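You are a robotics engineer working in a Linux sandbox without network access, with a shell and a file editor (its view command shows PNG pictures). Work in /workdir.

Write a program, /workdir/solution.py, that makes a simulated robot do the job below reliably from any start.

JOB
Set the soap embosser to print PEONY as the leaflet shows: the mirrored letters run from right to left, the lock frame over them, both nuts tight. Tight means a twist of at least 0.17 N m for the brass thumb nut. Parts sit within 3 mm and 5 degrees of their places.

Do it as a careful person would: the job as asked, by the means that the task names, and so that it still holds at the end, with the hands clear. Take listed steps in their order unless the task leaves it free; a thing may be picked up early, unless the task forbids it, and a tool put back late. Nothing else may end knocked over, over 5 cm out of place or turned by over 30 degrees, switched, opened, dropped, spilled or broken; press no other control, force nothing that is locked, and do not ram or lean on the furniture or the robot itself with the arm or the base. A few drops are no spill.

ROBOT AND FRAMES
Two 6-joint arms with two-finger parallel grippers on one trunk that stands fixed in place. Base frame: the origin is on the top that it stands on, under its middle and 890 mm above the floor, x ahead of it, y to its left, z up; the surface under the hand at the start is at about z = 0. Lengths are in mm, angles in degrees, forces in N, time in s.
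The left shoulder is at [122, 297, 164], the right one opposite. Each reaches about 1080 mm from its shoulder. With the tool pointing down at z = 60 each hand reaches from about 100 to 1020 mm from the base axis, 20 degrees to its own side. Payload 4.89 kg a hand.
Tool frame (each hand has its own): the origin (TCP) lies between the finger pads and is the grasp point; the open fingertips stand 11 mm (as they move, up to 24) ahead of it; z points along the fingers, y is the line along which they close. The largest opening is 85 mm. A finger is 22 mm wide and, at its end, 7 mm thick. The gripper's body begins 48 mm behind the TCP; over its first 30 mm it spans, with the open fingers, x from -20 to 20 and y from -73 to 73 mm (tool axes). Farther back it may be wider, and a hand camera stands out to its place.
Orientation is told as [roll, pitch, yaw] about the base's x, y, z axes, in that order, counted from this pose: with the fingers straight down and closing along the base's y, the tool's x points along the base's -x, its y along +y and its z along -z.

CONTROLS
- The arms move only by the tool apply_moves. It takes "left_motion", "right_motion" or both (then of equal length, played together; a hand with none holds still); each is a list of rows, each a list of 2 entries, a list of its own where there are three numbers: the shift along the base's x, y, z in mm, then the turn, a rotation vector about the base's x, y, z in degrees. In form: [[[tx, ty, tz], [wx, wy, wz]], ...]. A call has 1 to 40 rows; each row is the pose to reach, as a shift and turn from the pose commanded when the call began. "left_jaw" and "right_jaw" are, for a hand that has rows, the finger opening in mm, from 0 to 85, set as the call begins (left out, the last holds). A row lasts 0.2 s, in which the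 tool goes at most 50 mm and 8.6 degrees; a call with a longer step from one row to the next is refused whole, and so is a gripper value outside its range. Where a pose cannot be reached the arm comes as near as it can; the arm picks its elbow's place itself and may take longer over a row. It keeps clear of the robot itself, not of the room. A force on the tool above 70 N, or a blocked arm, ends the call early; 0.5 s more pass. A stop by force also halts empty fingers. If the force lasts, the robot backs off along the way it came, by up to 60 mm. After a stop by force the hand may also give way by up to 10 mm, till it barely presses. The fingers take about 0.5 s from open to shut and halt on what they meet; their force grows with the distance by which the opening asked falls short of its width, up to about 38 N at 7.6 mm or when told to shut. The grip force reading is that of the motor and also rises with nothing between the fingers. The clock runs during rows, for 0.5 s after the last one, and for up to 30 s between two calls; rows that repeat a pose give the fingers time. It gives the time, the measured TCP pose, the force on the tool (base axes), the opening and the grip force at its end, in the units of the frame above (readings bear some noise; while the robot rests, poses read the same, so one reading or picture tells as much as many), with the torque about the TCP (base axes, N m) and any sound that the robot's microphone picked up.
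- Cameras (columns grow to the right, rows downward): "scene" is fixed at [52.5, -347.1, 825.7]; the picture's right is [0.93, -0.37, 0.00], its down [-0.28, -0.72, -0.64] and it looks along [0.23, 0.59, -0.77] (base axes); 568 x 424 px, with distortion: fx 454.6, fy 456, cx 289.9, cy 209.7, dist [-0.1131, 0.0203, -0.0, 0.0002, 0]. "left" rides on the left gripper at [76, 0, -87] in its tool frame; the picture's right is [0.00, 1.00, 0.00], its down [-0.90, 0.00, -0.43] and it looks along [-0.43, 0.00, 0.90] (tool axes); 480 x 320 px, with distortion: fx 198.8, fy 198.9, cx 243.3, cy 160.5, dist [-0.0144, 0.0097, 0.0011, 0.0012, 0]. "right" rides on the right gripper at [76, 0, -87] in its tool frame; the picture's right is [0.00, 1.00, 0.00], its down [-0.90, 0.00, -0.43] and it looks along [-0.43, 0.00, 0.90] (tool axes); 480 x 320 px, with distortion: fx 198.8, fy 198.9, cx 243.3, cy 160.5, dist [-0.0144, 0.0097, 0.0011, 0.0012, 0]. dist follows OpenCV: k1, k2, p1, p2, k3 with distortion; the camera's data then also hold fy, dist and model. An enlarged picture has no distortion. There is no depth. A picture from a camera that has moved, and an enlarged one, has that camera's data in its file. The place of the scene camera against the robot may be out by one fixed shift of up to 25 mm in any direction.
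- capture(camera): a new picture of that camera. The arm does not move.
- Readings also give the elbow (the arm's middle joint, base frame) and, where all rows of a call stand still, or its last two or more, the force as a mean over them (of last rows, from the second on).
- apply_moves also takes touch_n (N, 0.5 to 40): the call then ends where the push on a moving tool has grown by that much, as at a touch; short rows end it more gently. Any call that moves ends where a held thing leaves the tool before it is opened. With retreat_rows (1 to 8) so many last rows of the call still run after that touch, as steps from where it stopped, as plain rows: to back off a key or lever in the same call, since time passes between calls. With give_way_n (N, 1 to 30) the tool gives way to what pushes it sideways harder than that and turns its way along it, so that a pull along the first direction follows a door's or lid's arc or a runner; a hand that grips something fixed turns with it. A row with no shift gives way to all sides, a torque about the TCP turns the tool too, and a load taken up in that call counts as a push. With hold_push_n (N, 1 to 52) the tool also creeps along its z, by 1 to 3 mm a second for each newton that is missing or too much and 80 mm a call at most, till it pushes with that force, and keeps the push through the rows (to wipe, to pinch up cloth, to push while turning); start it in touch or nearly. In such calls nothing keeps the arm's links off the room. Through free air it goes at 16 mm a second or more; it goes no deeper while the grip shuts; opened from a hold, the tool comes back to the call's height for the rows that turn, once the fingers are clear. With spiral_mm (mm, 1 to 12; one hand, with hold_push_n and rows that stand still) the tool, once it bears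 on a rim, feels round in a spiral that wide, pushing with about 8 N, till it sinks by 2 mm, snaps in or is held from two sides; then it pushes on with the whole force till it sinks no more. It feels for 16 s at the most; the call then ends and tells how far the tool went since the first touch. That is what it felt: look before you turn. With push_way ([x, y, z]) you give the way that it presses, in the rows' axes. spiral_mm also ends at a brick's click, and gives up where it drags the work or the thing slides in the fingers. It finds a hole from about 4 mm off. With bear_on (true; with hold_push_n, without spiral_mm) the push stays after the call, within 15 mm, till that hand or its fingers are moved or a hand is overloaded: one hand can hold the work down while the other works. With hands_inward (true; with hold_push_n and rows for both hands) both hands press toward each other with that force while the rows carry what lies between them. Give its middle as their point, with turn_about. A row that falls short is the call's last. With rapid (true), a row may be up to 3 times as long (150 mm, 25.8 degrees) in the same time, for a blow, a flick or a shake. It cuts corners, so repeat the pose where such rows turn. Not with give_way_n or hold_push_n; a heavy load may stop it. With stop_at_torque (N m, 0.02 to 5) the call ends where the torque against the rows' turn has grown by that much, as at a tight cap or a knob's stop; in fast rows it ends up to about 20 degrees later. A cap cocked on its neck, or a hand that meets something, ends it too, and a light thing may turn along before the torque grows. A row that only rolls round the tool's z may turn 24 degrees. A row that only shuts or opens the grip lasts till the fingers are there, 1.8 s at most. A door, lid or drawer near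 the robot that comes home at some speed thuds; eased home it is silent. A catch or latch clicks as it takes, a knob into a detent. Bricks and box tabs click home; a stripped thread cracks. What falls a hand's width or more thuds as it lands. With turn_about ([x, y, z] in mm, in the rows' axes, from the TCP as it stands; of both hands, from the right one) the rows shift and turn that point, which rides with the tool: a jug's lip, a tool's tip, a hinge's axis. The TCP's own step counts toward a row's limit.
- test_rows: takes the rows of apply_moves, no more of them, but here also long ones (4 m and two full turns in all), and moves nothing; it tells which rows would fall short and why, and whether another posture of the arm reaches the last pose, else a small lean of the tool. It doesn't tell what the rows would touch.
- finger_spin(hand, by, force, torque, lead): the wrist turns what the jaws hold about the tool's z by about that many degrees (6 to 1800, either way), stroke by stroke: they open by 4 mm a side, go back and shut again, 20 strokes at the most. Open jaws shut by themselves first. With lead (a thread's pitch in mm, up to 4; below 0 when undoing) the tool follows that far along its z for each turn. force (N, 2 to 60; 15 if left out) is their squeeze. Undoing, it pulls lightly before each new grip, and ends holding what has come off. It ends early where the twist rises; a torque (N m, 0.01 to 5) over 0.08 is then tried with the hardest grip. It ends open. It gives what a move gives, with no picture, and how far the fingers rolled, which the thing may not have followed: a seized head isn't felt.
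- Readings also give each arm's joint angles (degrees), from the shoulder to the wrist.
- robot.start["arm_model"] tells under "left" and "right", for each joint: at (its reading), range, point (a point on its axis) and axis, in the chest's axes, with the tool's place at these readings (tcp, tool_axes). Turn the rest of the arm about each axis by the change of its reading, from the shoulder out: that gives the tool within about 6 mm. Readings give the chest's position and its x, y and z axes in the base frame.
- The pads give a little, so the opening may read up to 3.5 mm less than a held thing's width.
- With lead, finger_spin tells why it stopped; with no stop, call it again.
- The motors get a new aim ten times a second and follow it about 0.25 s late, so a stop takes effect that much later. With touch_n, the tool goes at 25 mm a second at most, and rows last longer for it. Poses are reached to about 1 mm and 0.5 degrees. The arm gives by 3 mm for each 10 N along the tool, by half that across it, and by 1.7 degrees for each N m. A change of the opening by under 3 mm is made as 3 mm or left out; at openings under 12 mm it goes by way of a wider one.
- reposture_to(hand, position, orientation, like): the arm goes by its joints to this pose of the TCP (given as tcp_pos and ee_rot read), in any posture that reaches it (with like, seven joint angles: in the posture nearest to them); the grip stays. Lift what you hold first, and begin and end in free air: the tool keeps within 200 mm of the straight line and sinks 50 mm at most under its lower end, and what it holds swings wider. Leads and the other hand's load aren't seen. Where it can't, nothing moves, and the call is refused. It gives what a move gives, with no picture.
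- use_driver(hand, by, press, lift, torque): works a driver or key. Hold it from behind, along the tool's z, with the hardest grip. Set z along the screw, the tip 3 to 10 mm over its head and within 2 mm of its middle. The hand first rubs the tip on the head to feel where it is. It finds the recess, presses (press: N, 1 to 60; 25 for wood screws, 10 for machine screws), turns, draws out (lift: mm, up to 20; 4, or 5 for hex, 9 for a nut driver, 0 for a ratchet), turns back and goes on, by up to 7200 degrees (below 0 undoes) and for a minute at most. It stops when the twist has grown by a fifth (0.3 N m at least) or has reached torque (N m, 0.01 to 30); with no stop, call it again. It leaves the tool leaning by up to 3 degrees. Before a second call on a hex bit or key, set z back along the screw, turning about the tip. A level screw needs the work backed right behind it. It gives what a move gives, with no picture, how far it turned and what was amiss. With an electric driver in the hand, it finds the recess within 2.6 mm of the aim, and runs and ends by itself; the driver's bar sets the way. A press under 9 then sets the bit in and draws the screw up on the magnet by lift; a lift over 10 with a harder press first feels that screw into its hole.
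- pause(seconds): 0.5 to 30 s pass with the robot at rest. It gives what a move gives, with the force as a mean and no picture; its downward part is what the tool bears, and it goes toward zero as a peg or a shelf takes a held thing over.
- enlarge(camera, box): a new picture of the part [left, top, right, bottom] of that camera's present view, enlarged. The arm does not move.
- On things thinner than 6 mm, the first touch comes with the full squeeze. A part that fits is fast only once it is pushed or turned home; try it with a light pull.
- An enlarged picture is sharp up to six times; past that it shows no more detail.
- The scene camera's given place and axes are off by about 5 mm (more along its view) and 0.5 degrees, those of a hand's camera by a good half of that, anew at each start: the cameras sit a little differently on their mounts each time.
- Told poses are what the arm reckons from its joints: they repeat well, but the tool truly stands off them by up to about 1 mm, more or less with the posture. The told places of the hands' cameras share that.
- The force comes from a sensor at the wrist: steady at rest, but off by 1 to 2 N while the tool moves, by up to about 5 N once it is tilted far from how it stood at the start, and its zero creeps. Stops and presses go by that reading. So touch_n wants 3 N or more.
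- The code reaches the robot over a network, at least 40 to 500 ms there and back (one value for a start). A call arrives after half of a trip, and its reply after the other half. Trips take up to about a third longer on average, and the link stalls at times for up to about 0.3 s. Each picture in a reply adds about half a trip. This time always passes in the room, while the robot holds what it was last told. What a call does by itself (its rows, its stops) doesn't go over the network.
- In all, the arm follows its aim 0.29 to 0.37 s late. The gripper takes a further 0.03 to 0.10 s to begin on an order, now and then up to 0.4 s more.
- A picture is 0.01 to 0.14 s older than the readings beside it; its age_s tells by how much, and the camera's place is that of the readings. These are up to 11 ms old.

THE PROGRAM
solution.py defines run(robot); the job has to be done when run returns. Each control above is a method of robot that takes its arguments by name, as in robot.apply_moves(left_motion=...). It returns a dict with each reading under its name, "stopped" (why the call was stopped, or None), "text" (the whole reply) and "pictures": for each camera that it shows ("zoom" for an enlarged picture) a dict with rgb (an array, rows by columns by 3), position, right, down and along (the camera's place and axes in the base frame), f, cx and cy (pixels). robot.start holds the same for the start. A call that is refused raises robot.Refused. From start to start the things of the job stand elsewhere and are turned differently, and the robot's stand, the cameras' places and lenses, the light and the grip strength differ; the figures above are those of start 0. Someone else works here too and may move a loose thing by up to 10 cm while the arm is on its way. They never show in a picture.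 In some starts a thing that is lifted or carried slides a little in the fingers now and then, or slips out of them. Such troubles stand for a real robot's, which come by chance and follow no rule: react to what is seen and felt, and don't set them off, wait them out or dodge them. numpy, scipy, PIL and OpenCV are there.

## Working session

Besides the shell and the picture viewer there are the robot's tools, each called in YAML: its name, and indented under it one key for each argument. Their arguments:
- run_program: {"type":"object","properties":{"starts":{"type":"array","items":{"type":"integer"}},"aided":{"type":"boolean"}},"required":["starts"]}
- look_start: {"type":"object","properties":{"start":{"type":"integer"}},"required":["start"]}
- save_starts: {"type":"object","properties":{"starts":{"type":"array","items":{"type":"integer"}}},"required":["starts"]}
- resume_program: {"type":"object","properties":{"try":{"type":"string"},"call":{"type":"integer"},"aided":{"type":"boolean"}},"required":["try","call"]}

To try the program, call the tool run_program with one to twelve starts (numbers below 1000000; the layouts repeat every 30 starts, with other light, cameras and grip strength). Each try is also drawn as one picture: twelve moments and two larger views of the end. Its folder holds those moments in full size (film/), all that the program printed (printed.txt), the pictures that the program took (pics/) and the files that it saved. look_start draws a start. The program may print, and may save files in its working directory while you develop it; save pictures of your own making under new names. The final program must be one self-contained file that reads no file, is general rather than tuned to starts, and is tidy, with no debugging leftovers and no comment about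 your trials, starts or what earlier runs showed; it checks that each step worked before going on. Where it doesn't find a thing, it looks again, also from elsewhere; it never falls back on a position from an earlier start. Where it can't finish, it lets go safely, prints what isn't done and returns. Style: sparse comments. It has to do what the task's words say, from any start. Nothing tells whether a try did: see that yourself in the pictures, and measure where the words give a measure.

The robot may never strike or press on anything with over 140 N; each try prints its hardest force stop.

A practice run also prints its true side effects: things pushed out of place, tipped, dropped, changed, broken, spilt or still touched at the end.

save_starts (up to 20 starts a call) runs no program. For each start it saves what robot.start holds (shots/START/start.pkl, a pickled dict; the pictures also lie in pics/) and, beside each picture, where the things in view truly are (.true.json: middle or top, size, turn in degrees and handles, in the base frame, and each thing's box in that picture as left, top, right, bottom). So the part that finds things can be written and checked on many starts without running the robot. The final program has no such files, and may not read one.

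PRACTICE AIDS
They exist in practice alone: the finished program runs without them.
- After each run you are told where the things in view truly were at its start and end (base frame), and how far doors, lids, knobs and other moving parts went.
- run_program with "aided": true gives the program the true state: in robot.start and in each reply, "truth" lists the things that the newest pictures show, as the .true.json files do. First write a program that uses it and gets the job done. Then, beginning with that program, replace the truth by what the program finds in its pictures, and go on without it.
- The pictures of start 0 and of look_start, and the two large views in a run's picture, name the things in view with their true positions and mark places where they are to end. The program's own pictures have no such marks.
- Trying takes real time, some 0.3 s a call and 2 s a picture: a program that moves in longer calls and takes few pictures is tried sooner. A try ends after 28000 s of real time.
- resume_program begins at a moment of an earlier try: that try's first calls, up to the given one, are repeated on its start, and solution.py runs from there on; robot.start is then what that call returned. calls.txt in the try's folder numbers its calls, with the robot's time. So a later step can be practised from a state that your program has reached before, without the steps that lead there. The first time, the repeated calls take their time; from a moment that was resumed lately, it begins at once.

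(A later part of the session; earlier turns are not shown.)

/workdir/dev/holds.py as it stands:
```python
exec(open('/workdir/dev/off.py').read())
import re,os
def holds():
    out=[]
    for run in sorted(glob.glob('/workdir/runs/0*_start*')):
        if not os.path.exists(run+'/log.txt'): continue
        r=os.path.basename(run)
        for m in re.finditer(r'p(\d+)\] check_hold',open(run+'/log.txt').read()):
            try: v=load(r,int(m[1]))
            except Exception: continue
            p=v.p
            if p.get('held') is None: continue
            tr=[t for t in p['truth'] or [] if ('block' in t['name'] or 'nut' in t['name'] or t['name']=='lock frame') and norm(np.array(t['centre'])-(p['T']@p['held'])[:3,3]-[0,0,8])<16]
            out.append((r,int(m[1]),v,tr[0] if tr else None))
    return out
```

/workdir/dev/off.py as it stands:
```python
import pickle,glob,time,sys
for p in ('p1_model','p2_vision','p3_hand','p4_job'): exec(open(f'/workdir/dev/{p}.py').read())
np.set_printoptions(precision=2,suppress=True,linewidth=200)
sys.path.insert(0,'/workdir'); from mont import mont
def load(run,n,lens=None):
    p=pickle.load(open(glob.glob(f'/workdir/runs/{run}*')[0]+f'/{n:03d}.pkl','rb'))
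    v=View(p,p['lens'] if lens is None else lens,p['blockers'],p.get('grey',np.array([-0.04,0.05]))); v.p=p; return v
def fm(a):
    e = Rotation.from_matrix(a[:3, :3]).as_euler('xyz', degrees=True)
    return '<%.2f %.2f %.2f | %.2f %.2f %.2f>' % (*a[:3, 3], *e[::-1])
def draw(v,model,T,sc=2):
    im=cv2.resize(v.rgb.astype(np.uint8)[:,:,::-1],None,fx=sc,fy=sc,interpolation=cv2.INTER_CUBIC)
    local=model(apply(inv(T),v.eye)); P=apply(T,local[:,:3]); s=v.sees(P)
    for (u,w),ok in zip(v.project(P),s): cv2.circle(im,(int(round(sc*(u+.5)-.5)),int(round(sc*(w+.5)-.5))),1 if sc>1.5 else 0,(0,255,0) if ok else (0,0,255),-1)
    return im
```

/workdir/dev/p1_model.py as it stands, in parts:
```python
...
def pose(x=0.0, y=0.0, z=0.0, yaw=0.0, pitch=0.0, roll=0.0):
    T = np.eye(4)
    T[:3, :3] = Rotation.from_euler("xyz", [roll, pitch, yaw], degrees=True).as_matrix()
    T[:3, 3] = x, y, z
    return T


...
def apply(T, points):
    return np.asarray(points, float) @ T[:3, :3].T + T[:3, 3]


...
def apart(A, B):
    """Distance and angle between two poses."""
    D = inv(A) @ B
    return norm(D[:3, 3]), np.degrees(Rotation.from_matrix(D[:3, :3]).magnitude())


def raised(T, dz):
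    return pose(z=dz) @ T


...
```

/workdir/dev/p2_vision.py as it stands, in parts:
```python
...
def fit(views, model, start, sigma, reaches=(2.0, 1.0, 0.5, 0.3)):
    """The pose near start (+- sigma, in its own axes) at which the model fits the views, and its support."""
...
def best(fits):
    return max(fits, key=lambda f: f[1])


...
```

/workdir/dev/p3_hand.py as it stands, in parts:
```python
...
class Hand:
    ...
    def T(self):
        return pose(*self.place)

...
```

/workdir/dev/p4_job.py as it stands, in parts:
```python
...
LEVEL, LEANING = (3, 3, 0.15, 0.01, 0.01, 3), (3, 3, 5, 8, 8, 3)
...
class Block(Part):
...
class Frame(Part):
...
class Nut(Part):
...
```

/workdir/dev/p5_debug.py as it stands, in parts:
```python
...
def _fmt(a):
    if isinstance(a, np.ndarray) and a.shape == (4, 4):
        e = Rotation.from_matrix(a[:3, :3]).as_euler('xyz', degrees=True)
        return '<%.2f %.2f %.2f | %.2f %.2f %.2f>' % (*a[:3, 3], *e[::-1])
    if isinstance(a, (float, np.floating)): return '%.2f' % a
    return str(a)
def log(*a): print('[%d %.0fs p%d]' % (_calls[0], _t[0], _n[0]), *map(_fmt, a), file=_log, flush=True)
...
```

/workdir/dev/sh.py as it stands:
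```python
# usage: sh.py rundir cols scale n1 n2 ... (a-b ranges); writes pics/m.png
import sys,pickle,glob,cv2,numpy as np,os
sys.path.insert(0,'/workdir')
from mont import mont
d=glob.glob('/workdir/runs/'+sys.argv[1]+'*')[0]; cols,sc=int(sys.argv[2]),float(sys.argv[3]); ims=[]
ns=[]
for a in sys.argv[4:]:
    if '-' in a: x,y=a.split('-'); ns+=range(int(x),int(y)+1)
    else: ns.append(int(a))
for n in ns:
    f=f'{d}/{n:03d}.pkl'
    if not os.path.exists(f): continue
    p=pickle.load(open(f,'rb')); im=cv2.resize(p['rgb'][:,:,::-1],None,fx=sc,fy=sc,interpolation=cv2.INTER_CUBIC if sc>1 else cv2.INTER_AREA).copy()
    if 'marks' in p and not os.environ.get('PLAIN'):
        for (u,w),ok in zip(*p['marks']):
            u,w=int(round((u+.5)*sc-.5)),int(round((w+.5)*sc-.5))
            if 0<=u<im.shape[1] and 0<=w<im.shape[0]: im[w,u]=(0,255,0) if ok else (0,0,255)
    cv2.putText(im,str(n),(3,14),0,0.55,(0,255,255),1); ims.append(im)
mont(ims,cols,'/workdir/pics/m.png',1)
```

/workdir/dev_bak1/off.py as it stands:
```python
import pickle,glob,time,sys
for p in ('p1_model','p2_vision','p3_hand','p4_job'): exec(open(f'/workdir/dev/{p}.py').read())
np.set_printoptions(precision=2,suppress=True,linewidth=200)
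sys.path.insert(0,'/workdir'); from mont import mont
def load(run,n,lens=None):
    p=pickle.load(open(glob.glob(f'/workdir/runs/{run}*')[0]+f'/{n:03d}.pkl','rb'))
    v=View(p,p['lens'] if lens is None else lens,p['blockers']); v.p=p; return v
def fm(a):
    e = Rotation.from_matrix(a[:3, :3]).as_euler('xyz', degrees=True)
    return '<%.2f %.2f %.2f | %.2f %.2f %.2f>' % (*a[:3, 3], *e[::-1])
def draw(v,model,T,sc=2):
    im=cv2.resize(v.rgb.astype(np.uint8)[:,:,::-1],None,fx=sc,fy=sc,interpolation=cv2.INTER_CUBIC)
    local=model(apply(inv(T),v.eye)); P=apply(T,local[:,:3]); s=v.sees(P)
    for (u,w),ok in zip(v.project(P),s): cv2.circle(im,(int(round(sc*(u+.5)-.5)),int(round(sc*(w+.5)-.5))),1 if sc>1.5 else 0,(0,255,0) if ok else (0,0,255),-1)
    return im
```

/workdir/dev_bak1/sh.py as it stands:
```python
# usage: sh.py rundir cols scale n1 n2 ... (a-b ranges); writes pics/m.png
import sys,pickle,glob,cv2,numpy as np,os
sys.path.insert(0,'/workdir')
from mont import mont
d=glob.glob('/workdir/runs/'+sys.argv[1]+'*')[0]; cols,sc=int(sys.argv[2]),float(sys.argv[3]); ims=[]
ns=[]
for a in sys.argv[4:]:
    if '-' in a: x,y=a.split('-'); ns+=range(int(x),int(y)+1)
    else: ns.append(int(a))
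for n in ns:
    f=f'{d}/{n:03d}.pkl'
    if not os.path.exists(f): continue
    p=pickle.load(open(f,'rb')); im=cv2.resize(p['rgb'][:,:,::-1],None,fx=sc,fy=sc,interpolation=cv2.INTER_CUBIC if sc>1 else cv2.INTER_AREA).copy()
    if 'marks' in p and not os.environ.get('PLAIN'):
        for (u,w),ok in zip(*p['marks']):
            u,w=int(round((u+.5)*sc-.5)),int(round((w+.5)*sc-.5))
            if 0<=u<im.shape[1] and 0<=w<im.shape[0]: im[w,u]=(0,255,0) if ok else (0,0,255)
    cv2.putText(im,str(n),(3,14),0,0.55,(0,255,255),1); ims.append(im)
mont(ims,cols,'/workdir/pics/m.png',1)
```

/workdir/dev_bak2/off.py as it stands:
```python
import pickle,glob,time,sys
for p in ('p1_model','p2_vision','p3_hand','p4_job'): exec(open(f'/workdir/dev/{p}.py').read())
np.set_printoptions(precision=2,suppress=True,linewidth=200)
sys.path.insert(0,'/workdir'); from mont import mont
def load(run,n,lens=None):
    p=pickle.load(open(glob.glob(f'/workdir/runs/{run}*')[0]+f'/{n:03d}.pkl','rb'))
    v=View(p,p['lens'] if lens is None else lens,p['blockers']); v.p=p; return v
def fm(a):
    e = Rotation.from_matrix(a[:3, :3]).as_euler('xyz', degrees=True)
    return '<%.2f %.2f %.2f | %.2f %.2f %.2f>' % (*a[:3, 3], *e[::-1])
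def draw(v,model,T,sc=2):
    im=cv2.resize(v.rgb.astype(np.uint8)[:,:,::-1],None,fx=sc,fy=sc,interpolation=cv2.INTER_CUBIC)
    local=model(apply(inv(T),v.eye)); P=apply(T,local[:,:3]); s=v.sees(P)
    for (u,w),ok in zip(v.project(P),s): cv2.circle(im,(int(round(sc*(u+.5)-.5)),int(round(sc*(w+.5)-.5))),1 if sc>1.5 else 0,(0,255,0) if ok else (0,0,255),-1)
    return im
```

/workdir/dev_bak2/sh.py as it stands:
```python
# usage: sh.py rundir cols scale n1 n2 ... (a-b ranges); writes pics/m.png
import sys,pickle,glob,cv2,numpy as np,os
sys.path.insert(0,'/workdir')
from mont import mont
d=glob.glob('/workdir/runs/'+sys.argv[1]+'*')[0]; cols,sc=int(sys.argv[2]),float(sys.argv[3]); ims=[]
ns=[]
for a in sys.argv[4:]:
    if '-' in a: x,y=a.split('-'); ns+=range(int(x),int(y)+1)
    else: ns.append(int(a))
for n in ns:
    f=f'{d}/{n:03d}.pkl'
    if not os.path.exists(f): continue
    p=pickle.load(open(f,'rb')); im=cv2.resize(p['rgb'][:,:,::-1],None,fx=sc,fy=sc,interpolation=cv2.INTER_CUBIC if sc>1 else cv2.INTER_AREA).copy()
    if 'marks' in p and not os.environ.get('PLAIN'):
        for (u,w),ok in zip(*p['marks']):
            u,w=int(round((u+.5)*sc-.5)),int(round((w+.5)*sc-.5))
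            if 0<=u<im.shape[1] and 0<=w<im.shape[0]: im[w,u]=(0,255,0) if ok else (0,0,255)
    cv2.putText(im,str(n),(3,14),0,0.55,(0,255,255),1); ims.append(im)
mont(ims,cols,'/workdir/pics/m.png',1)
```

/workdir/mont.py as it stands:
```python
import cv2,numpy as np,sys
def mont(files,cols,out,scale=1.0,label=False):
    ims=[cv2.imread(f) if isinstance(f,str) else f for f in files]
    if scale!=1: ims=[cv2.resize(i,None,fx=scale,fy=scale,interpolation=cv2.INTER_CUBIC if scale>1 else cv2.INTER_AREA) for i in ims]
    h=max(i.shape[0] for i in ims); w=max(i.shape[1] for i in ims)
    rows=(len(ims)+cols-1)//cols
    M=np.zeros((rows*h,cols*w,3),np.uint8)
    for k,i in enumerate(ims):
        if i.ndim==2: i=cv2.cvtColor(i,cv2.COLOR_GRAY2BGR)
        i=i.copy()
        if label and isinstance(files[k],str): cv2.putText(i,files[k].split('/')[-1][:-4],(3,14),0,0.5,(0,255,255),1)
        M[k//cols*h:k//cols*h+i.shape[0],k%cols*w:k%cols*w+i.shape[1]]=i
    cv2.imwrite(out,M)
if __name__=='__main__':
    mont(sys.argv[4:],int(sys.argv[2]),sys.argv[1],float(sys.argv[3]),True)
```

```bash
cd /workdir; cut -c1-300 runs/033_start27/log.txt | sed -E 's/^\[[^]]*\] //; s/(\.[0-9])[0-9]/\1/g'
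```

```text
right [130 330] 753 74 .......
right [180 330] 760 71 .....#.
right [230 330] 769 67 #######
right [280 330] 782 64 #######
right [130 380] 803 75 .......
right [180 380] 809 72 .......
right [230 380] 818 69 #.#####
right [280 380] 830 65 #######
right [130 430] 853 76 .......
right [180 430] 858 73 .......
right [230 430] 867 70 ##.####
right [280 430] 878 67 #######
right [130 480] 903 77 .......
right [180 480] 908 74 .......
right [230 480] 916 71 .......
right [280 480] 927 68 .......
right [130 530] 953 78 .......
right [180 530] 958 75 .......
right [230 530] 965 72 .......
right [280 530] 975 69 .......
right [257 423] 0 True
there <-0.4 0.4 0.7 | 0.1 -0.3 0.2> [67.9, 59.6, 0.0, 39.5, 99.4, 89.8, -0.1] [191.1, -78.1, 379.1]
back <300.4 0.5 85.1 | 44.5 0.2 0.0>
parked <330.5 -249.9 640.3 | 0.0 -0.3 0.3> [7.1, -9.0, 0.0, 49.5, 40.8, 89.7, 7.1]
right [250 350] -140 True
there <-0.0 -0.5 0.1 | 0.0 0.1 -0.2> [66.4, 47.5, 0.0, 62.5, 109.9, 89.8, 139.9] [178.9, -130.1, 451.1]
back <300.5 0.0 86.0 | 44.2 0.1 0.0>
parked <329.7 -249.2 639.8 | -0.2 0.0 0.2> [7.4, -8.9, 0.0, 49.5, 40.6, 89.8, 7.5]
right [265 420] 140 False
right [200 400] 60 True
there <-0.3 0.0 0.6 | -0.0 0.0 -0.2> [71.1, 53.4, 0.0, 51.5, 105.1, 90.1, -60.0] [164.0, -95.0, 418.0]
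back <299.8 -0.2 84.9 | 44.6 -0.2 0.3>
parked <330.3 -250.5 639.0 | -0.3 -0.2 0.3> [7.0, -9.2, 0.0, 49.9, 41.0, 89.7, 7.3]
right [240 470] -60 False
left [ 130 -330] 753 -74 .......
left [ 180 -330] 759 -71 .#.....
left [ 230 -330] 769 -67 #######
left [ 280 -330] 781 -64 #######
left [ 130 -380] 803 -75 .......
left [ 180 -380] 809 -72 .......
left [ 230 -380] 818 -69 #####.#
left [ 280 -380] 830 -65 #######
left [ 130 -430] 853 -76 .......
left [ 180 -430] 858 -73 .......
left [ 230 -430] 867 -70 ####.##
left [ 280 -430] 878 -67 #######
left [ 130 -480] 903 -77 .......
left [ 180 -480] 908 -74 .......
left [ 230 -480] 916 -71 .......
left [ 280 -480] 926 -68 .......
left [ 130 -530] 952 -78 .......
left [ 180 -530] 957 -75 .......
left [ 230 -530] 965 -72 .......
left [ 280 -530] 975 -69 .......
left [ 257 -423] 0 True
there <0.2 0.0 0.4 | 0.1 -0.2 0.2> [68.0, 59.8, 0.0, 39.0, 99.0, 90.2, 0.2] [191.2, 76.8, 378.0]
back <299.2 -0.1 85.1 | -44.3 0.1 -0.4>
parked <329.7 249.8 639.8 | -0.1 0.0 0.2> [7.5, -8.8, 0.0, 49.4, 40.5, 90.2, 7.4]
left [ 250 -350] -140 False
left [ 265 -420] 140 True
there <-0.1 0.0 0.2 | 0.0 0.0 0.0> [67.4, 59.8, 0.0, 39.1, 98.9, 90.0, 140.1] [195.0, 77.9, 378.1]
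back <299.9 0.4 84.9 | -44.1 -0.3 0.0>
parked <329.3 249.9 640.3 | 0.3 0.0 -0.2> [7.2, -8.9, 0.0, 49.3, 40.4, 89.8, 7.5]
left [ 200 -400] 60 False
left [ 240 -470] -60 False
```

View /workdir/runs/033_start27/film.png

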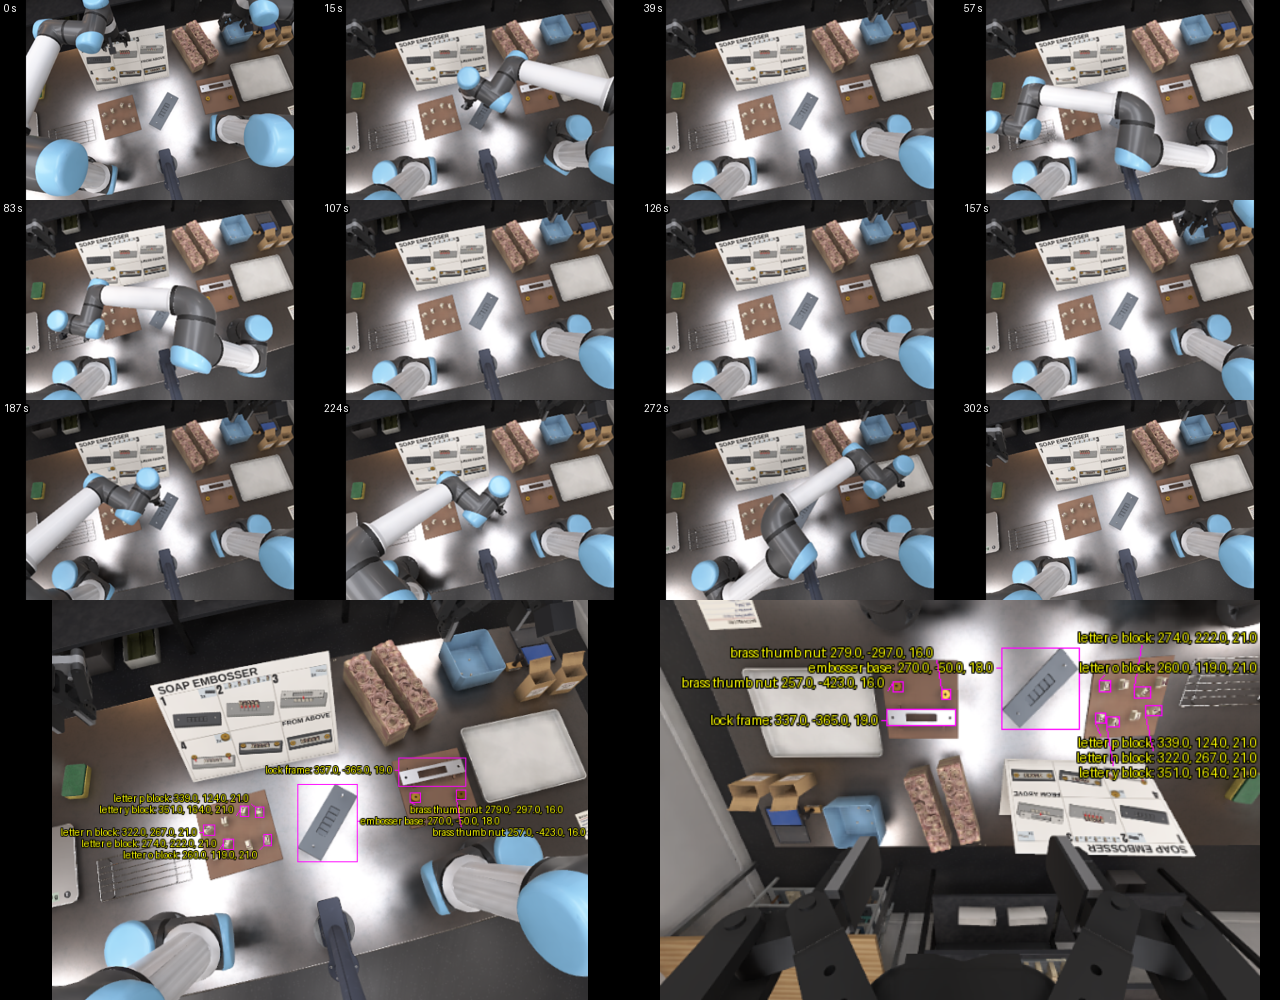

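```bash
cd /workdir; cat > /tmp/b.py <<'EOF'
import pickle,numpy as np
R=pickle.load(open('/tmp/R.pkl','rb')); print(len(R))
for x in R:
    if x[4]<0.62 or x[6]>x[4]+0.08 or abs(x[3][0])>1.4 or abs(x[3][1])>0.9: print(x[0][:3],x[0][9:],x[1],x[2][-6:],x[3][:2].round(1),'%.2f |'%x[4],x[5][1:].round(1),'%.2f'%x[6],'' if x[7] is None else x[7].round(1),[float(a) for a in x[8]])
EOF
python /tmp/b.py; sed -n '/DROP/,$p' runs/031_start11/log.txt | grep -v "identify\|  read" | head -12 | cut -c1-200
```

```text
98
025 0 16 tter P [-1.3  1.1] 0.90 | [ 1.1 -1.4] 0.57  [0.57, 0.46, 0.47, 0.23, 0.19]
025 1 23 tter E [-1.5  0.5] 0.89 | [ 0.3 -2.8] 0.53  [0.52, 0.52, 0.53, 0.23, 0.17]
025 1 30 tter O [-1.7  0.4] 0.77 | [ 0.4 -1.9] 0.71  [0.71, 0.71, 0.37, 0.32, 0.12]
025 1 48 tter Y [-0.9  0.9] 0.56 | [ 0.9 -0.9] 0.61  [0.61, 0.59, 0.43, 0.12, 0.09]
025 1 62  P end [-1.3 -1.2] 0.94 | [-0.8 -2.5] 0.69  [0.69, 0.69, 0.66, 0.2, 0.15]
025 2 17 tter P [-1. -1.] 0.78 | [-0.9 -1.6] 0.90  [0.9, 0.9, 0.38, 0.15, 0.1]
025 2 44 tter N [0.  1.4] 0.25 | [-0.8 -2.7] 0.88  [0.26, 0.83, 0.88, 0.29, 0.15]
025 2 58  frame [ 0.7 -0.5] 0.37 | [-0.3 -4.1] 0.46  [0.15, 0.17, 0.15, 0.46, 0.41]
025 2 96  P end [-0.3 -1. ] 0.94 | [-0.8 -1.2] 0.85  [0.85, 0.83, 0.16, 0.11, 0.19]
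025 4 45 tter N [-0.7  0. ] 0.67 | [-0.  -0.7] 0.75  [0.75, 0.75, 0.33, 0.09, 0.19]
026 1 15 tter P [-1.3  0.2] 0.28 | [ 0.2 -4.3] 0.28 [-0.3  0.4 -0.3] [0.15, 0.12, 0.28, 0.18, 0.17]
027 0 16 tter P [-1.3  1. ] 0.83 | [ 1.  -1.4] 0.65  [0.65, 0.65, 0.22, 0.35, 0.13]
027 0 50 tter Y [ 1.5 -1.1] 0.93 | [-0.7  2.3] 0.53  [0.53, 0.27, 0.32, 0.32, 0.35]
027 0 57  frame [-1.4  1. ] 0.94 | [ 0.6 -3.1] 0.33  [0.07, 0.07, 0.07, 0.02, 0.33]
027 0 64  P end [-1.7 -0.7] 0.94 | [-0.4 -2.4] 0.58  [0.58, 0.58, 0.58, 0.21, 0.21]
027 0 69  P end [-0.5 -1.1] 0.93 | [-1.   0.3] 0.93  [0.93, 0.93, 0.16, 0.16, 0.19]
027 2 78  frame [-0.6 -0.5] 0.58 | [-0.4 -0.7] 0.50  [0.26, 0.39, 0.5, 0.49, 0.49]
027 3 16 tter P [-0.1  0.3] 0.23 | [ 0.4 -2.9] 0.88  [0.27, 0.88, 0.88, 0.22, 0.24]
027 3 23 tter E [ 1.6 -0. ] 0.83 | [0.  1.7] 0.78  [0.78, 0.41, 0.42, 0.16, 0.18]
029 1 17 tter P [ 1.7 -0.4] 0.78 | [-0.3  2.5] 0.71 [ 0.1  0.  -0.1] [0.71, 0.27, 0.2, 0.2, 0.04]
030 10 29 tter P [-0.9 -0.9] 0.95 | [-0.7 -2. ] 0.65 [-0.8  0.   0.5] [0.54, 0.54, 0.65, 0.2, 0.19]
030 8 50 tter N [-0.3 -1.4] 0.33 | [-0.7 -5.5] 0.36 [ 2.2  0.4 -0.4] [0.35, 0.19, 0.35, 0.36, 0.28]
030 9 29 tter P [-0.7  0.1] 0.23 | [ 0.1 -0.8] 0.25 [ 1.1 -0.6 -0.2] [0.25, 0.25, 0.09, 0.07, 0.16]
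030 9 78 tter N [-0.1 -0.8] 0.24 | [-0.9 -4.7] 0.74 [-1.3  0.  -3.1] [0.23, 0.19, 0.74, 0.69, 0.64]
031 12 30 tter O [0.5 0.7] 0.45 | [0.7 0.9] 0.28 [ 0.9 -0.5  0.5] [0.28, 0.11, 0.11, 0.08, 0.16]
031 12 37 tter N [0.3 1. ] 0.93 | [0.9 0.4] 0.93 [-0.8 -0.6  0.3] [0.93, 0.55, 0.25, 0.29, 0.17]
031 12 159 tter Y [ 0.3 -1. ] 0.76 | [-0.9  0.5] 0.76 [ 1.4 -0.2  0.3] [0.76, 0.4, 0.29, 0.3, 0.27]
031 13 82 tter N [-1.  1.] 0.69 | [ 0.8 -1.5] 0.69 [-0.8  0.2 -1.6] [0.69, 0.69, 0.35, 0.15, 0.17]
031 13 89 tter Y [ 0.5 -0.5] 0.20 | [-0.8 -3.9] 0.95 [-0.8 -0.5 -3.2] [0.13, 0.95, 0.95, 0.95, 0.49]
031 14 17 tter P [-0.1 -0.7] 0.46 | [-0.7 -0.2] 0.46 [0.6 0.1 0.5] [0.46, 0.46, 0.29, 0.29, 0.17]
031 15 16 tter P [-1.1  0.7] 0.27 | [ 0.6 -3.9] 0.94 [-0.6  0.3 -4.9] [0.23, 0.94, 0.94, 0.94, 0.31]
031 15 59 tter O [-1. -1.] 0.92 | [-0.7 -2.6] 0.69 [-1.3  0.6 -0.4] [0.61, 0.62, 0.69, 0.2, 0.15]
031 16 58 tter N [-0.1 -1.9] 0.22 | [-0.5  1. ] 0.62 [ 0.8 -0.  -0.3] [0.62, 0.23, 0.17, 0.37, 0.07]
[38 84s p15] DROP letter P 1 <44.26 153.25 50.85 | 81.32 -0.08 -0.15>
[40 85s p16]    TRUTH letter p block [339.0, 346.0, 15.0] 90 [8.0, 22.0]
[40 85s p16] TROUBLE dropped on purpose
[48 90s p22] spots 0.14 <194.00 445.50 8.00 | -90.00 0.00 0.00> 0.19 <190.00 423.50 8.00 | 90.00 0.00 0.00> 0.19 <322.00 263.50 8.00 | 90.00 0.00 0.00> 0.22 <304.00 379.50 8.00 | -90.00 0.00 0.00> 0.2
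[48 90s p22] grip left 4.06 <340.60 362.60 35.42 | -97.04 -25.00 0.00> <322.00 282.69 38.96 | 90.00 60.00 -0.00>
[50 110s p23] hover <338.60 346.20 8.10 | -97.19 0.00 -0.00> 0.95
[53 115s p23] at grasp <-0.20 -0.35 0.39 | 0.17 0.30 0.28>
[54 117s p23] held 19.20 <2.58 0.00 -31.68 | 0.00 25.00 0.00>
[56 122s p23] TROUBLE the left arm did not get there: None
[57 122s p24]    truth in hand letter p block [  5.9  -0.  -25.3] yaw 0 tilt 83
[61 131s p24] set down <338.74 346.46 8.31 | -97.34 -0.10 -0.09> 19.20
[69 140s p29] spots 0.11 <190.00 488.10 8.00 | -90.00 0.00 0.00> 0.17 <190.00 448.10 8.00 | 90.00 0.00 0.00> 0.19 <332.00 270.10 8.00 | 90.00 0.00 0.00> 0.21 <304.00 380.10 8.00 | -90.00 0.00 0.00> 0.
```

```bash
cd /workdir; grep -B9 -A22 -m1 "does not sit" runs/031_start16/log.txt | cut -c1-170; grep -B9 -A6 -m1 "does not sit" runs/031_start14/log.txt | cut -c1-170
```

```text
[153 355s p57] held 18.90 <3.04 0.00 -34.09 | 0.00 0.00 0.00>
[156 360s p58]    truth in hand letter n block [  3.8  -0.  -21.2] yaw 0 tilt 0
[156 360s p58] check_hold 18.90 <2.88 -2.27 -34.10 | -0.14 0.00 0.01> 0.57 slid <-2.06 -0.71 -27.50 | -0.15 0.07 0.51> 0.49
[156 360s p58] SLID
[157 360s p59]    truth in hand letter n block [  3.8  -0.  -21.2] yaw 0 tilt 0
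[157 360s p59] sight_base <297.26 9.08 -0.16 | -60.34 0.00 -0.00> 0.62
[160 370s p59] spiral <-1.75 -0.77 12.86 | 0.09 -0.03 0.11> [0.2, -0.6, 1.5] stopped in row 3 (left hand): it sank and bears again, or is held from two sides; the command
[165 375s p61] sight_base <297.20 8.79 0.14 | -60.35 -0.00 -0.00> 0.67
[165 375s p61] gauge letter N <0.95 0.77 0.05 | -2.71 0.06 0.02> 0.15
[165 375s p61] TROUBLE it does not sit in its place
[172 381s p66] identify letter N 0 <258.98 78.82 20.00 | 0.71 0.00 0.00> 0.00
[172 381s p66] identify letter N 1 <255.00 81.70 8.00 | 0.00 0.00 0.00> 0.00
[172 381s p66] identify letter N 2 <251.97 85.04 0.00 | -3.75 0.00 -0.00> 0.00
[172 381s p66] identify letter N 3 <255.00 81.70 8.00 | 0.00 0.00 0.00> 0.00
[173 381s p67] identify letter N 0 <257.45 80.05 20.00 | 2.33 0.00 -0.00> 0.00
[173 381s p67] identify letter N 1 <252.21 87.03 -0.00 | 1.65 -0.00 0.00> 0.00
[173 381s p67] identify letter N 2 <253.05 86.02 0.00 | -6.20 0.00 -0.00> 0.00
[173 381s p67] identify letter N 3 <255.48 83.35 20.01 | -5.90 0.00 -0.00> 0.00
[174 381s p68] identify letter N 0 <359.67 -1.37 20.00 | -7.49 0.00 0.00> 0.00
[174 381s p68] identify letter N 1 <360.80 -1.50 8.00 | 2.87 0.00 -0.00> 0.00
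[174 381s p68] identify letter N 2 <362.24 -1.88 -0.00 | -6.60 -0.00 -0.00> 0.00
[174 381s p68] identify letter N 3 <360.05 -1.63 8.00 | -7.74 0.00 0.00> 0.00
[175 381s p69] identify letter N 0 <363.41 -0.26 0.00 | 2.59 0.00 -0.00> 0.00
[175 381s p69] identify letter N 1 <359.54 1.25 19.99 | -0.16 -0.00 -0.00> 0.00
[175 381s p69] identify letter N 2 <364.00 1.82 20.00 | 4.10 0.00 0.00> 0.00
[175 381s p69] identify letter N 3 <360.04 -0.99 20.00 | -7.52 -0.00 0.00> 0.00
[176 381s p70] identify letter N 0 <367.39 19.58 7.99 | 5.14 -0.00 0.00> 0.00
[176 381s p70] identify letter N 1 <367.89 20.57 8.00 | 2.48 0.00 0.00> 0.00
[176 381s p70] identify letter N 2 <369.06 21.12 8.00 | 0.47 0.00 -0.00> 0.00
[176 381s p70] identify letter N 3 <367.28 22.33 8.00 | -0.95 0.00 -0.00> 0.00
[177 381s p71] identify letter N 0 <370.42 21.24 8.01 | 0.72 0.00 0.00> 0.00
[177 381s p71] identify letter N 1 <368.73 21.64 20.00 | 2.23 0.00 -0.00> 0.00
[126 270s p50] held 18.90 <3.16 0.00 -34.12 | 0.00 0.00 0.00>
[129 275s p51]    truth in hand letter o block [  3.1   0.5 -21.2] yaw 0 tilt 0
[129 275s p51] check_hold 18.90 <3.30 -0.87 -34.11 | 0.06 0.10 -0.00> 0.86 slid <6.23 -0.58 -39.04 | 0.32 -0.29 -0.03> 0.49
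[129 275s p51] SLID
[130 275s p52]    truth in hand letter o block [  3.1   0.5 -21.2] yaw 0 tilt 0
[130 275s p52] sight_base <297.66 -129.06 -0.32 | -173.72 -0.00 -0.00> 0.82
[138 286s p52] lowered <-0.40 0.24 1.46 | -0.06 -0.19 -0.33> [-0.4, 0.6, 0.6]
[143 290s p54] sight_base <297.37 -129.15 0.01 | -173.67 0.00 -0.00> 0.63
[143 290s p54] gauge letter O <1.62 0.12 0.21 | -1.61 0.06 0.13> 0.22
[143 290s p54] TROUBLE it does not sit in its place
[150 299s p59]    read O 0.81 <0.50 -0.01 -0.00 | 179.42 -0.00 -0.00>
[150 299s p59]    read O 0.81 <0.50 -0.01 -0.00 | 179.42 -0.00 -0.00>
[150 299s p59]    read O 0.77 <-4.55 -0.15 0.43 | -0.68 9.64 -0.47>
[150 299s p59] identify letter O 0 <283.65 -130.99 14.86 | -173.39 -9.64 0.36> 0.60
[151 299s p60] identify letter O 0 <376.74 -124.33 -0.00 | 0.64 0.00 0.00> 0.00
[151 299s p60] identify letter O 1 <375.00 -122.00 8.00 | 0.00 0.00 0.00> 0.00
```

```bash
cd /workdir; python dev/sh.py 031_start16 3 0.9 58 59 60 61 63 64; ls runs/031_start16/*.pkl | wc -l
```

```text
1158
```

View /workdir/pics/m.png

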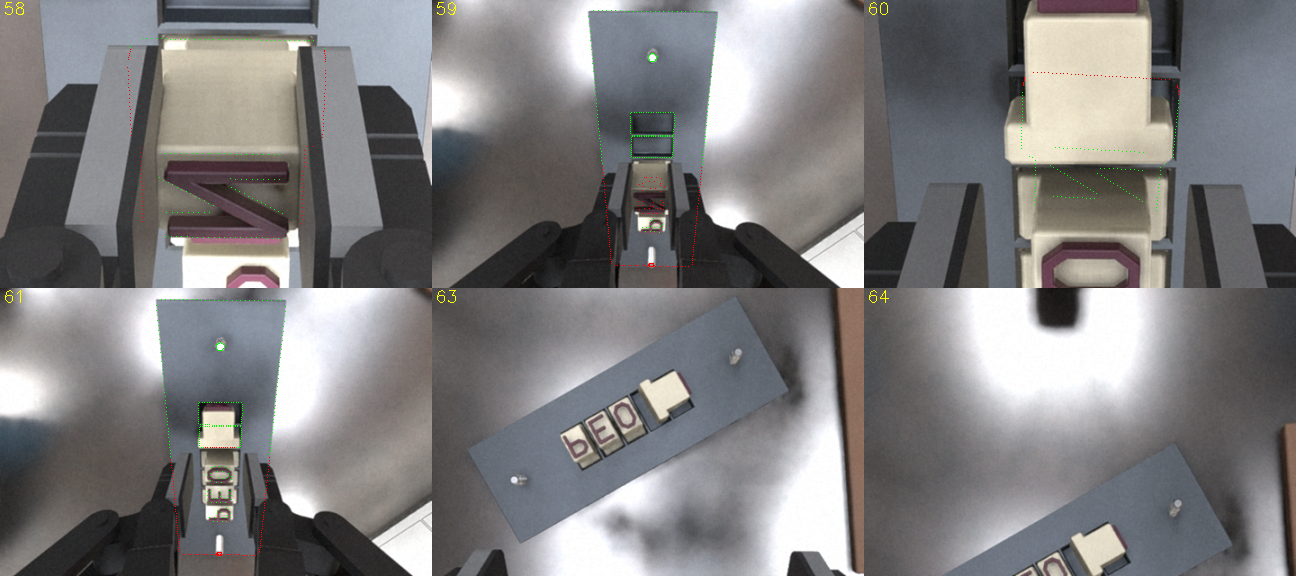

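```bash
cd /workdir; python dev/sh.py 031_start14 3 0.9 51 52 53 54 56 59
```

```text
(no output)
```

View /workdir/pics/m.png

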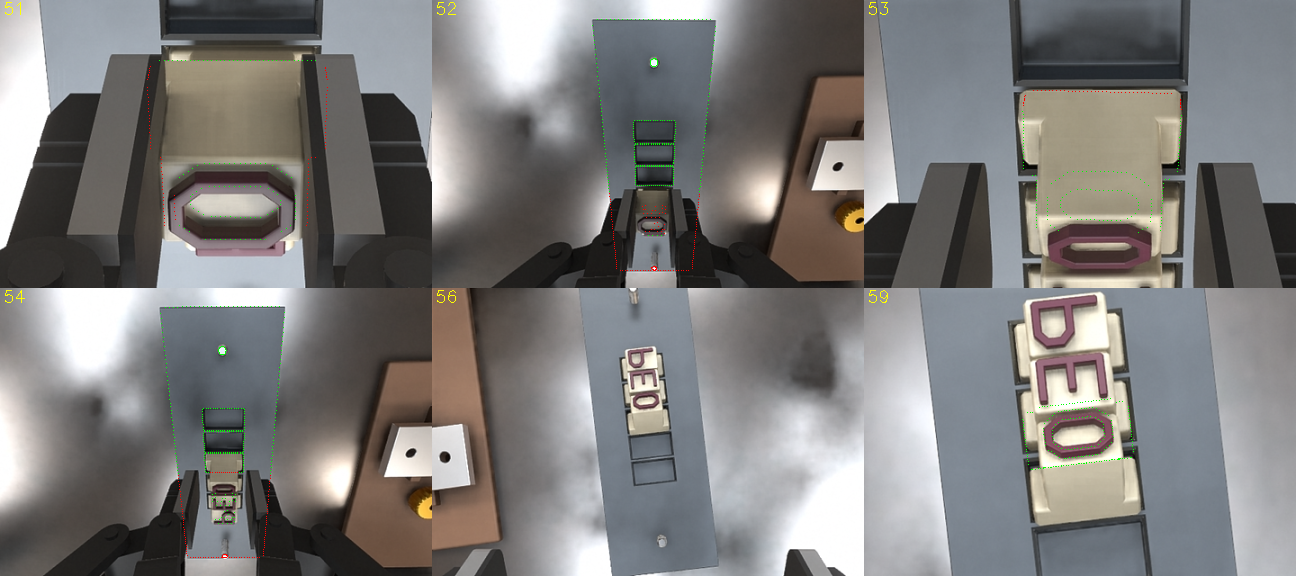

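```bash
cd /workdir; cat > /tmp/c.py <<'EOF'
exec(open('/workdir/dev/holds.py').read())
H=[h for h in holds() if h[0]>='025']
def which(r,n):
    L=open(f'/workdir/runs/{r}/log.txt').read(); i=L.index(f'p{n}] check_hold')
    m=re.findall(r'(?:identify|find|found) (letter (\w)|lock frame|nut)',L[:i])
    return m[-1] if m else None
for r,n,v,t in H:
    p=v.p; w=which(r,n)
    if p['gap']>35: part=Frame()
    elif p['gap']>22: part=Nut(1)
    elif w and w[1]: part=Block(w[1])
    else: continue
    E_=p['T']@p['held']; dr=part.droop
    def tr_(dz,sg,re_=(1.5,0.8,0.4,0.3)): return fit([v],part.model,raised(E_,-dz),sg,re_)
    A=best(fit([v],part.model,E_@pose(x=x),(1,0.5,0.05,dr,dr,0.7),(1.2,0.8,0.4,0.3)) for x in (0,-1,1))
    if A[1]>0.7: 
        d=apply(inv(p['T']),A[0][:3,3])-p['held'][:3,3]
        if abs(d[0])<1.5 and abs(d[1])<1.1: continue
    B=best(tr_(dz,(0.2,0.4,1.5,dr,dr,0.5)) for dz in (2,4,6,8))
    L=best(tr_(dz,LEANING,(5,3,1.5,0.8,0.4)) for dz in (0,4,8))
    d=lambda T: (apply(inv(p['T']),T[:3,3])-p['held'][:3,3]).round(1)
    tr=None if t is None else (apply(inv(p['T']),t['centre'])-apply(p['held'],[0,0,part.top/2])).round(1)
    print(r[:3],r[9:],n,part.name[-6:],'A',d(A[0])[:2],'%.2f'%A[1],'B',d(B[0]),'%.2f'%B[1],'L',d(L[0]),'%.0f'%apart(L[0],E_)[1],'%.2f'%L[1],'T',tr,flush=True)
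EOF
time python /tmp/c.py
```

```text
025 0 16 tter P A [-1.3 -0.6] 0.48 B [ 0.2  1.  -3.4] 0.50 L [-1.4  1.2 -0. ] 1 0.89 T None
025 1 23 tter E A [-1.5  0.5] 0.89 B [ 0.2  0.3 -3. ] 0.53 L [-2.4 -1.2  1.3] 4 0.93 T None
025 1 30 tter O A [-1.7  0.4] 0.77 B [-0.1  0.4 -1.8] 0.71 L [-1.8 -1.1 -0.2] 4 0.79 T None
025 1 41 tter N A [-0.9  0.5] 0.63 B [-0.2  0.6 -0.8] 0.61 L [-3.2 -0.5  4.1] 4 0.65 T None
025 1 48 tter Y A [-0.9  0.9] 0.56 B [ 0.  -0.2 -1.8] 0.59 L [ 1.7 -2.4 -5.2] 10 0.70 T None
025 1 62  P end A [-1.3 -1.2] 0.94 B [ 0.4 -0.9 -2.2] 0.83 L [-1.2 -1.2 -0.1] 0 0.94 T None
025 2 44 tter N A [-1.7 -0.4] 0.56 B [ 0.2 -0.8 -2.9] 0.88 L [ 0.9 -0.9 -4.1] 1 0.88 T None
025 2 58  frame A [ 1.5 -0.5] 0.96 B [ 0.2 -0.3 -4.2] 0.44 L [ 1.5 -0.5 -0.2] 0 0.96 T None
025 4 45 tter N A [-0.7  0. ] 0.67 B [-0.2 -0.  -0.6] 0.75 L [-0.4 -0.  -0.6] 1 0.78 T None
025 4 52 tter Y A [-0.6 -0.1] 0.69 B [-0.2 -0.2 -0.6] 0.69 L [ 2.5 -1.1 -5.5] 4 0.75 T None
025 4 59  frame A [ 0.2 -0.3] 0.64 B [ 0.2 -0.3 -0.2] 0.65 L [ 0.3 -0.8  1.2] 1 0.76 T None
026 1 15 tter P A [-1.3  0.2] 0.28 B [ 0.1  0.3 -1.4] 0.25 L [-7.7 -2.5  8.5] 5 0.40 T [-0.3  0.4 -0.3]
027 0 29 tter E A [0.  0.1] 0.68 B [ 0.5 -0.2 -1. ] 0.75 L [ 2.  -0.2 -3.6] 0 0.97 T None
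027 0 43 tter N A [-1.2  0.7] 0.62 B [ 0.2 -0.9 -3. ] 0.62 L [-3.4  1.2  3.9] 4 0.37 T None
027 0 64  P end A [-1.7 -0.7] 0.94 B [ 0.1 -0.5 -2.3] 0.72 L [-1.4 -0.7 -0.4] 0 0.94 T None
027 2 64 tter N A [ 0.9 -0.6] 0.68 B [ 0.   0.9 -4.4] 0.30 L [  2.8  -0.6 -22.3] 37 0.75 T None
027 3 16 tter P A [-1.8  0.3] 0.56 B [-0.1  0.4 -2.9] 0.88 L [-6.1 -1.3  1.4] 8 0.57 T None
027 3 23 tter E A [ 1.6 -0. ] 0.83 B [-0.1 -0.2 -2.1] 0.44 L [-10.5   3.2   9.1] 15 0.55 T None
027 3 39 tter N A [0.3 0.3] 0.63 B [-0.3  0.8 -7.3] 0.43 L [  8.1  -1.6 -28.7] 35 0.61 T None
027 3 46 tter Y A [1.  0.5] 0.69 B [ -0.   -0.4 -10. ] 0.36 L [ 2.2  0.4 -2.4] 2 0.68 T None
029 1 17 tter P A [ 1.7 -0.4] 0.80 B [ 0.  -0.3  0. ] 0.27 L [ 1.8 -0.5 -0.7] 1 0.90 T [ 0.1  0.  -0.1]
030 8 50 tter N A [1.6 0.4] 0.67 B [ 0.1 -0.7 -5.6] 0.36 L [ 10.5   0.9 -25.1] 12 0.60 T [ 2.2  0.4 -0.4]
030 9 29 tter P A [1.3 0.1] 0.29 B [ 0.   0.1 -0.8] 0.25 L [2.5 0.2 0.3] 1 0.94 T [ 1.1 -0.6 -0.2]
030 9 78 tter N A [-0.1 -0.3] 0.23 B [ 0.3 -0.9 -6.8] 0.70 L [-0.1 -1.  -5.8] 2 0.82 T [-1.3  0.  -3.1]
031 12 30 tter O A [0.5 0.7] 0.45 B [ 0.2 -0.7 -5.8] 0.18 L [-1.7  1.7  3.4] 5 0.55 T [ 0.9 -0.5  0.5]
031 13 82 tter N A [-1.  1.] 0.69 B [-0.2  0.7 -1.3] 0.69 L [-3.6  1.8  5.1] 5 0.70 T [-0.8  0.2 -1.6]
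031 13 89 tter Y A [-2.3 -0.3] 0.45 B [-0.1 -0.8 -3.8] 0.95 L [-0.  -0.8 -4.7] 1 0.95 T [-0.8 -0.5 -3.2]
031 15 16 tter P A [-2.3  0.6] 0.41 B [ 0.1  0.6 -4.1] 0.94 L [ 0.8  0.7 -5.3] 1 0.94 T [-0.6  0.3 -4.9]
031 15 73 tter N A [ 0.6 -0.1] 0.63 B [-0.1  0.3 -1.1] 0.21 L [-2.2 -0.9  4.7] 4 0.64 T [-1.4 -0.6  0.5]
031 16 58 tter N A [ 0.8 -0.5] 0.67 B [ 0.1 -0.7 -7. ] 0.37 L [-10.2  -5.6   9.5] 19 0.57 T [ 0.8 -0.  -0.3]
real	0m14.350s
user	0m13.512s
sys	0m0.490s
```

```bash
cd /workdir; cat > /tmp/c.py <<'EOF'
exec(open('/workdir/dev/holds.py').read())
H=[h for h in holds() if h[0]>='025']
def which(r,n):
    L=open(f'/workdir/runs/{r}/log.txt').read(); i=L.index(f'p{n}] check_hold')
    m=re.findall(r'(?:identify|find|found) (letter (\w)|lock frame|nut)',L[:i])
    return m[-1] if m else None
out=[]
for r,n,v,t in H:
    p=v.p; w=which(r,n)
    if p['gap']>35: part=Frame()
    elif p['gap']>22: part=Nut(1)
    elif w and w[1]: part=Block(w[1])
    else: continue
    HT=p['T']; held=p['held']; E_=HT@held; dr=part.droop; fits=[(E_,0.4,0)]
    shifts=[(x,0) for x in (-1.6,-.8,0,.8,1.6)]+[(0,-z) for z in range(2,9)]
    for (x,z),y in product(shifts,(-0.6,0.6)):
        sg=(0.3,0.5,1,dr,dr,0.5) if z else (0.7,0.5,0.05,dr,dr,0.7)
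        T,s=fit([v],part.model,HT@pose(x,y,z)@held,sg,(1,0.5,0.3))
        off=(inv(HT)@T-held)[:3,3]
        fits.append((T,s-0.15*(z<0)-0.03*norm(off[:2])**2,s))
    T,s,raw=best(fits)
    d=lambda T: (apply(inv(p['T']),T[:3,3])-p['held'][:3,3]).round(1)
    tr=None if t is None else (apply(inv(p['T']),t['centre'])-apply(p['held'],[0,0,part.top/2])).round(1)
    out.append(raw)
    if raw<0.7 or abs(d(T)[0])>1.3 or abs(d(T)[1])>1.1 or abs(d(T)[2])>0.5: print(r[:3],r[9:],n,part.name[-6:],d(T),'%.1f'%apart(T,E_)[1],'%.2f %.2f'%(s,raw),'T',tr,flush=True)
print(np.percentile(out,[0,5,25,50]))
EOF
time python /tmp/c.py
```

```text
025 1 23 tter E [-1.5  0.5  0. ] 0.1 0.82 0.89 T None
025 1 30 tter O [-1.7  0.4  0. ] 0.1 0.68 0.77 T None
025 1 41 tter N [-1.   0.5  0. ] 0.4 0.62 0.66 T None
025 1 48 tter Y [-0.9  0.9  0. ] 0.3 0.52 0.56 T None
025 1 62  P end [-1.3 -1.2 -0. ] 0.0 0.85 0.94 T None
025 2 17 tter P [ 0.1 -0.9 -1.7] 0.1 0.73 0.90 T None
025 2 44 tter N [ 0.3 -0.8 -3. ] 0.1 0.71 0.88 T None
025 2 58  frame [ 1.5 -0.5  0. ] 0.3 0.88 0.96 T None
025 4 52 tter Y [-0.6 -0.1  0. ] 0.1 0.68 0.69 T None
026 1 15 tter P [0. 0. 0.] 0.0 0.40 0.00 T [-0.3  0.4 -0.3]
027 0 29 tter E [ 0.   0.1 -0. ] 0.1 0.65 0.65 T None
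027 0 43 tter N [-1.2  0.7  0. ] 0.1 0.56 0.62 T None
027 0 50 tter Y [ 1.5 -1.1  0. ] 0.2 0.83 0.93 T None
027 0 57  frame [-1.4  1.  -0. ] 0.4 0.86 0.95 T None
027 0 64  P end [-1.7 -0.7 -0. ] 0.0 0.83 0.94 T None
027 2 64 tter N [ 0.9 -0.5 -0. ] 0.1 0.64 0.68 T None
027 2 78  frame [ 1.4 -0.4  0. ] 0.5 0.76 0.82 T None
027 3 16 tter P [-0.1  0.4 -2.9] 0.1 0.69 0.85 T None
027 3 23 tter E [ 1.6 -0.   0. ] 0.1 0.76 0.83 T None
027 3 39 tter N [0.3 0.4 0. ] 0.3 0.67 0.67 T None
029 1 17 tter P [ 1.7 -0.4  0. ] 0.5 0.71 0.80 T [ 0.1  0.  -0.1]
030 8 50 tter N [ 1.6  0.3 -0. ] 0.0 0.58 0.67 T [ 2.2  0.4 -0.4]
030 9 29 tter P [0. 0. 0.] 0.0 0.40 0.00 T [ 1.1 -0.6 -0.2]
030 9 78 tter N [ 0.3 -0.7 -6.5] 0.1 0.45 0.62 T [-1.3  0.  -3.1]
031 12 30 tter O [2.5 0.8 0. ] 0.1 0.74 0.95 T [ 0.9 -0.5  0.5]
031 13 89 tter Y [-0.2 -0.9 -3.7] 0.2 0.78 0.95 T [-0.8 -0.5 -3.2]
031 15 16 tter P [ 0.2  0.6 -4.3] 0.2 0.78 0.94 T [-0.6  0.3 -4.9]
031 15 73 tter N [0.6 0.  0. ] 0.2 0.64 0.65 T [-1.4 -0.6  0.5]
031 16 58 tter N [ 0.9 -0.4  0. ] 0.2 0.62 0.65 T [ 0.8 -0.  -0.3]
[0.   0.65 0.81 0.91]
real	0m40.169s
user	0m39.753s
sys	0m0.196s
```

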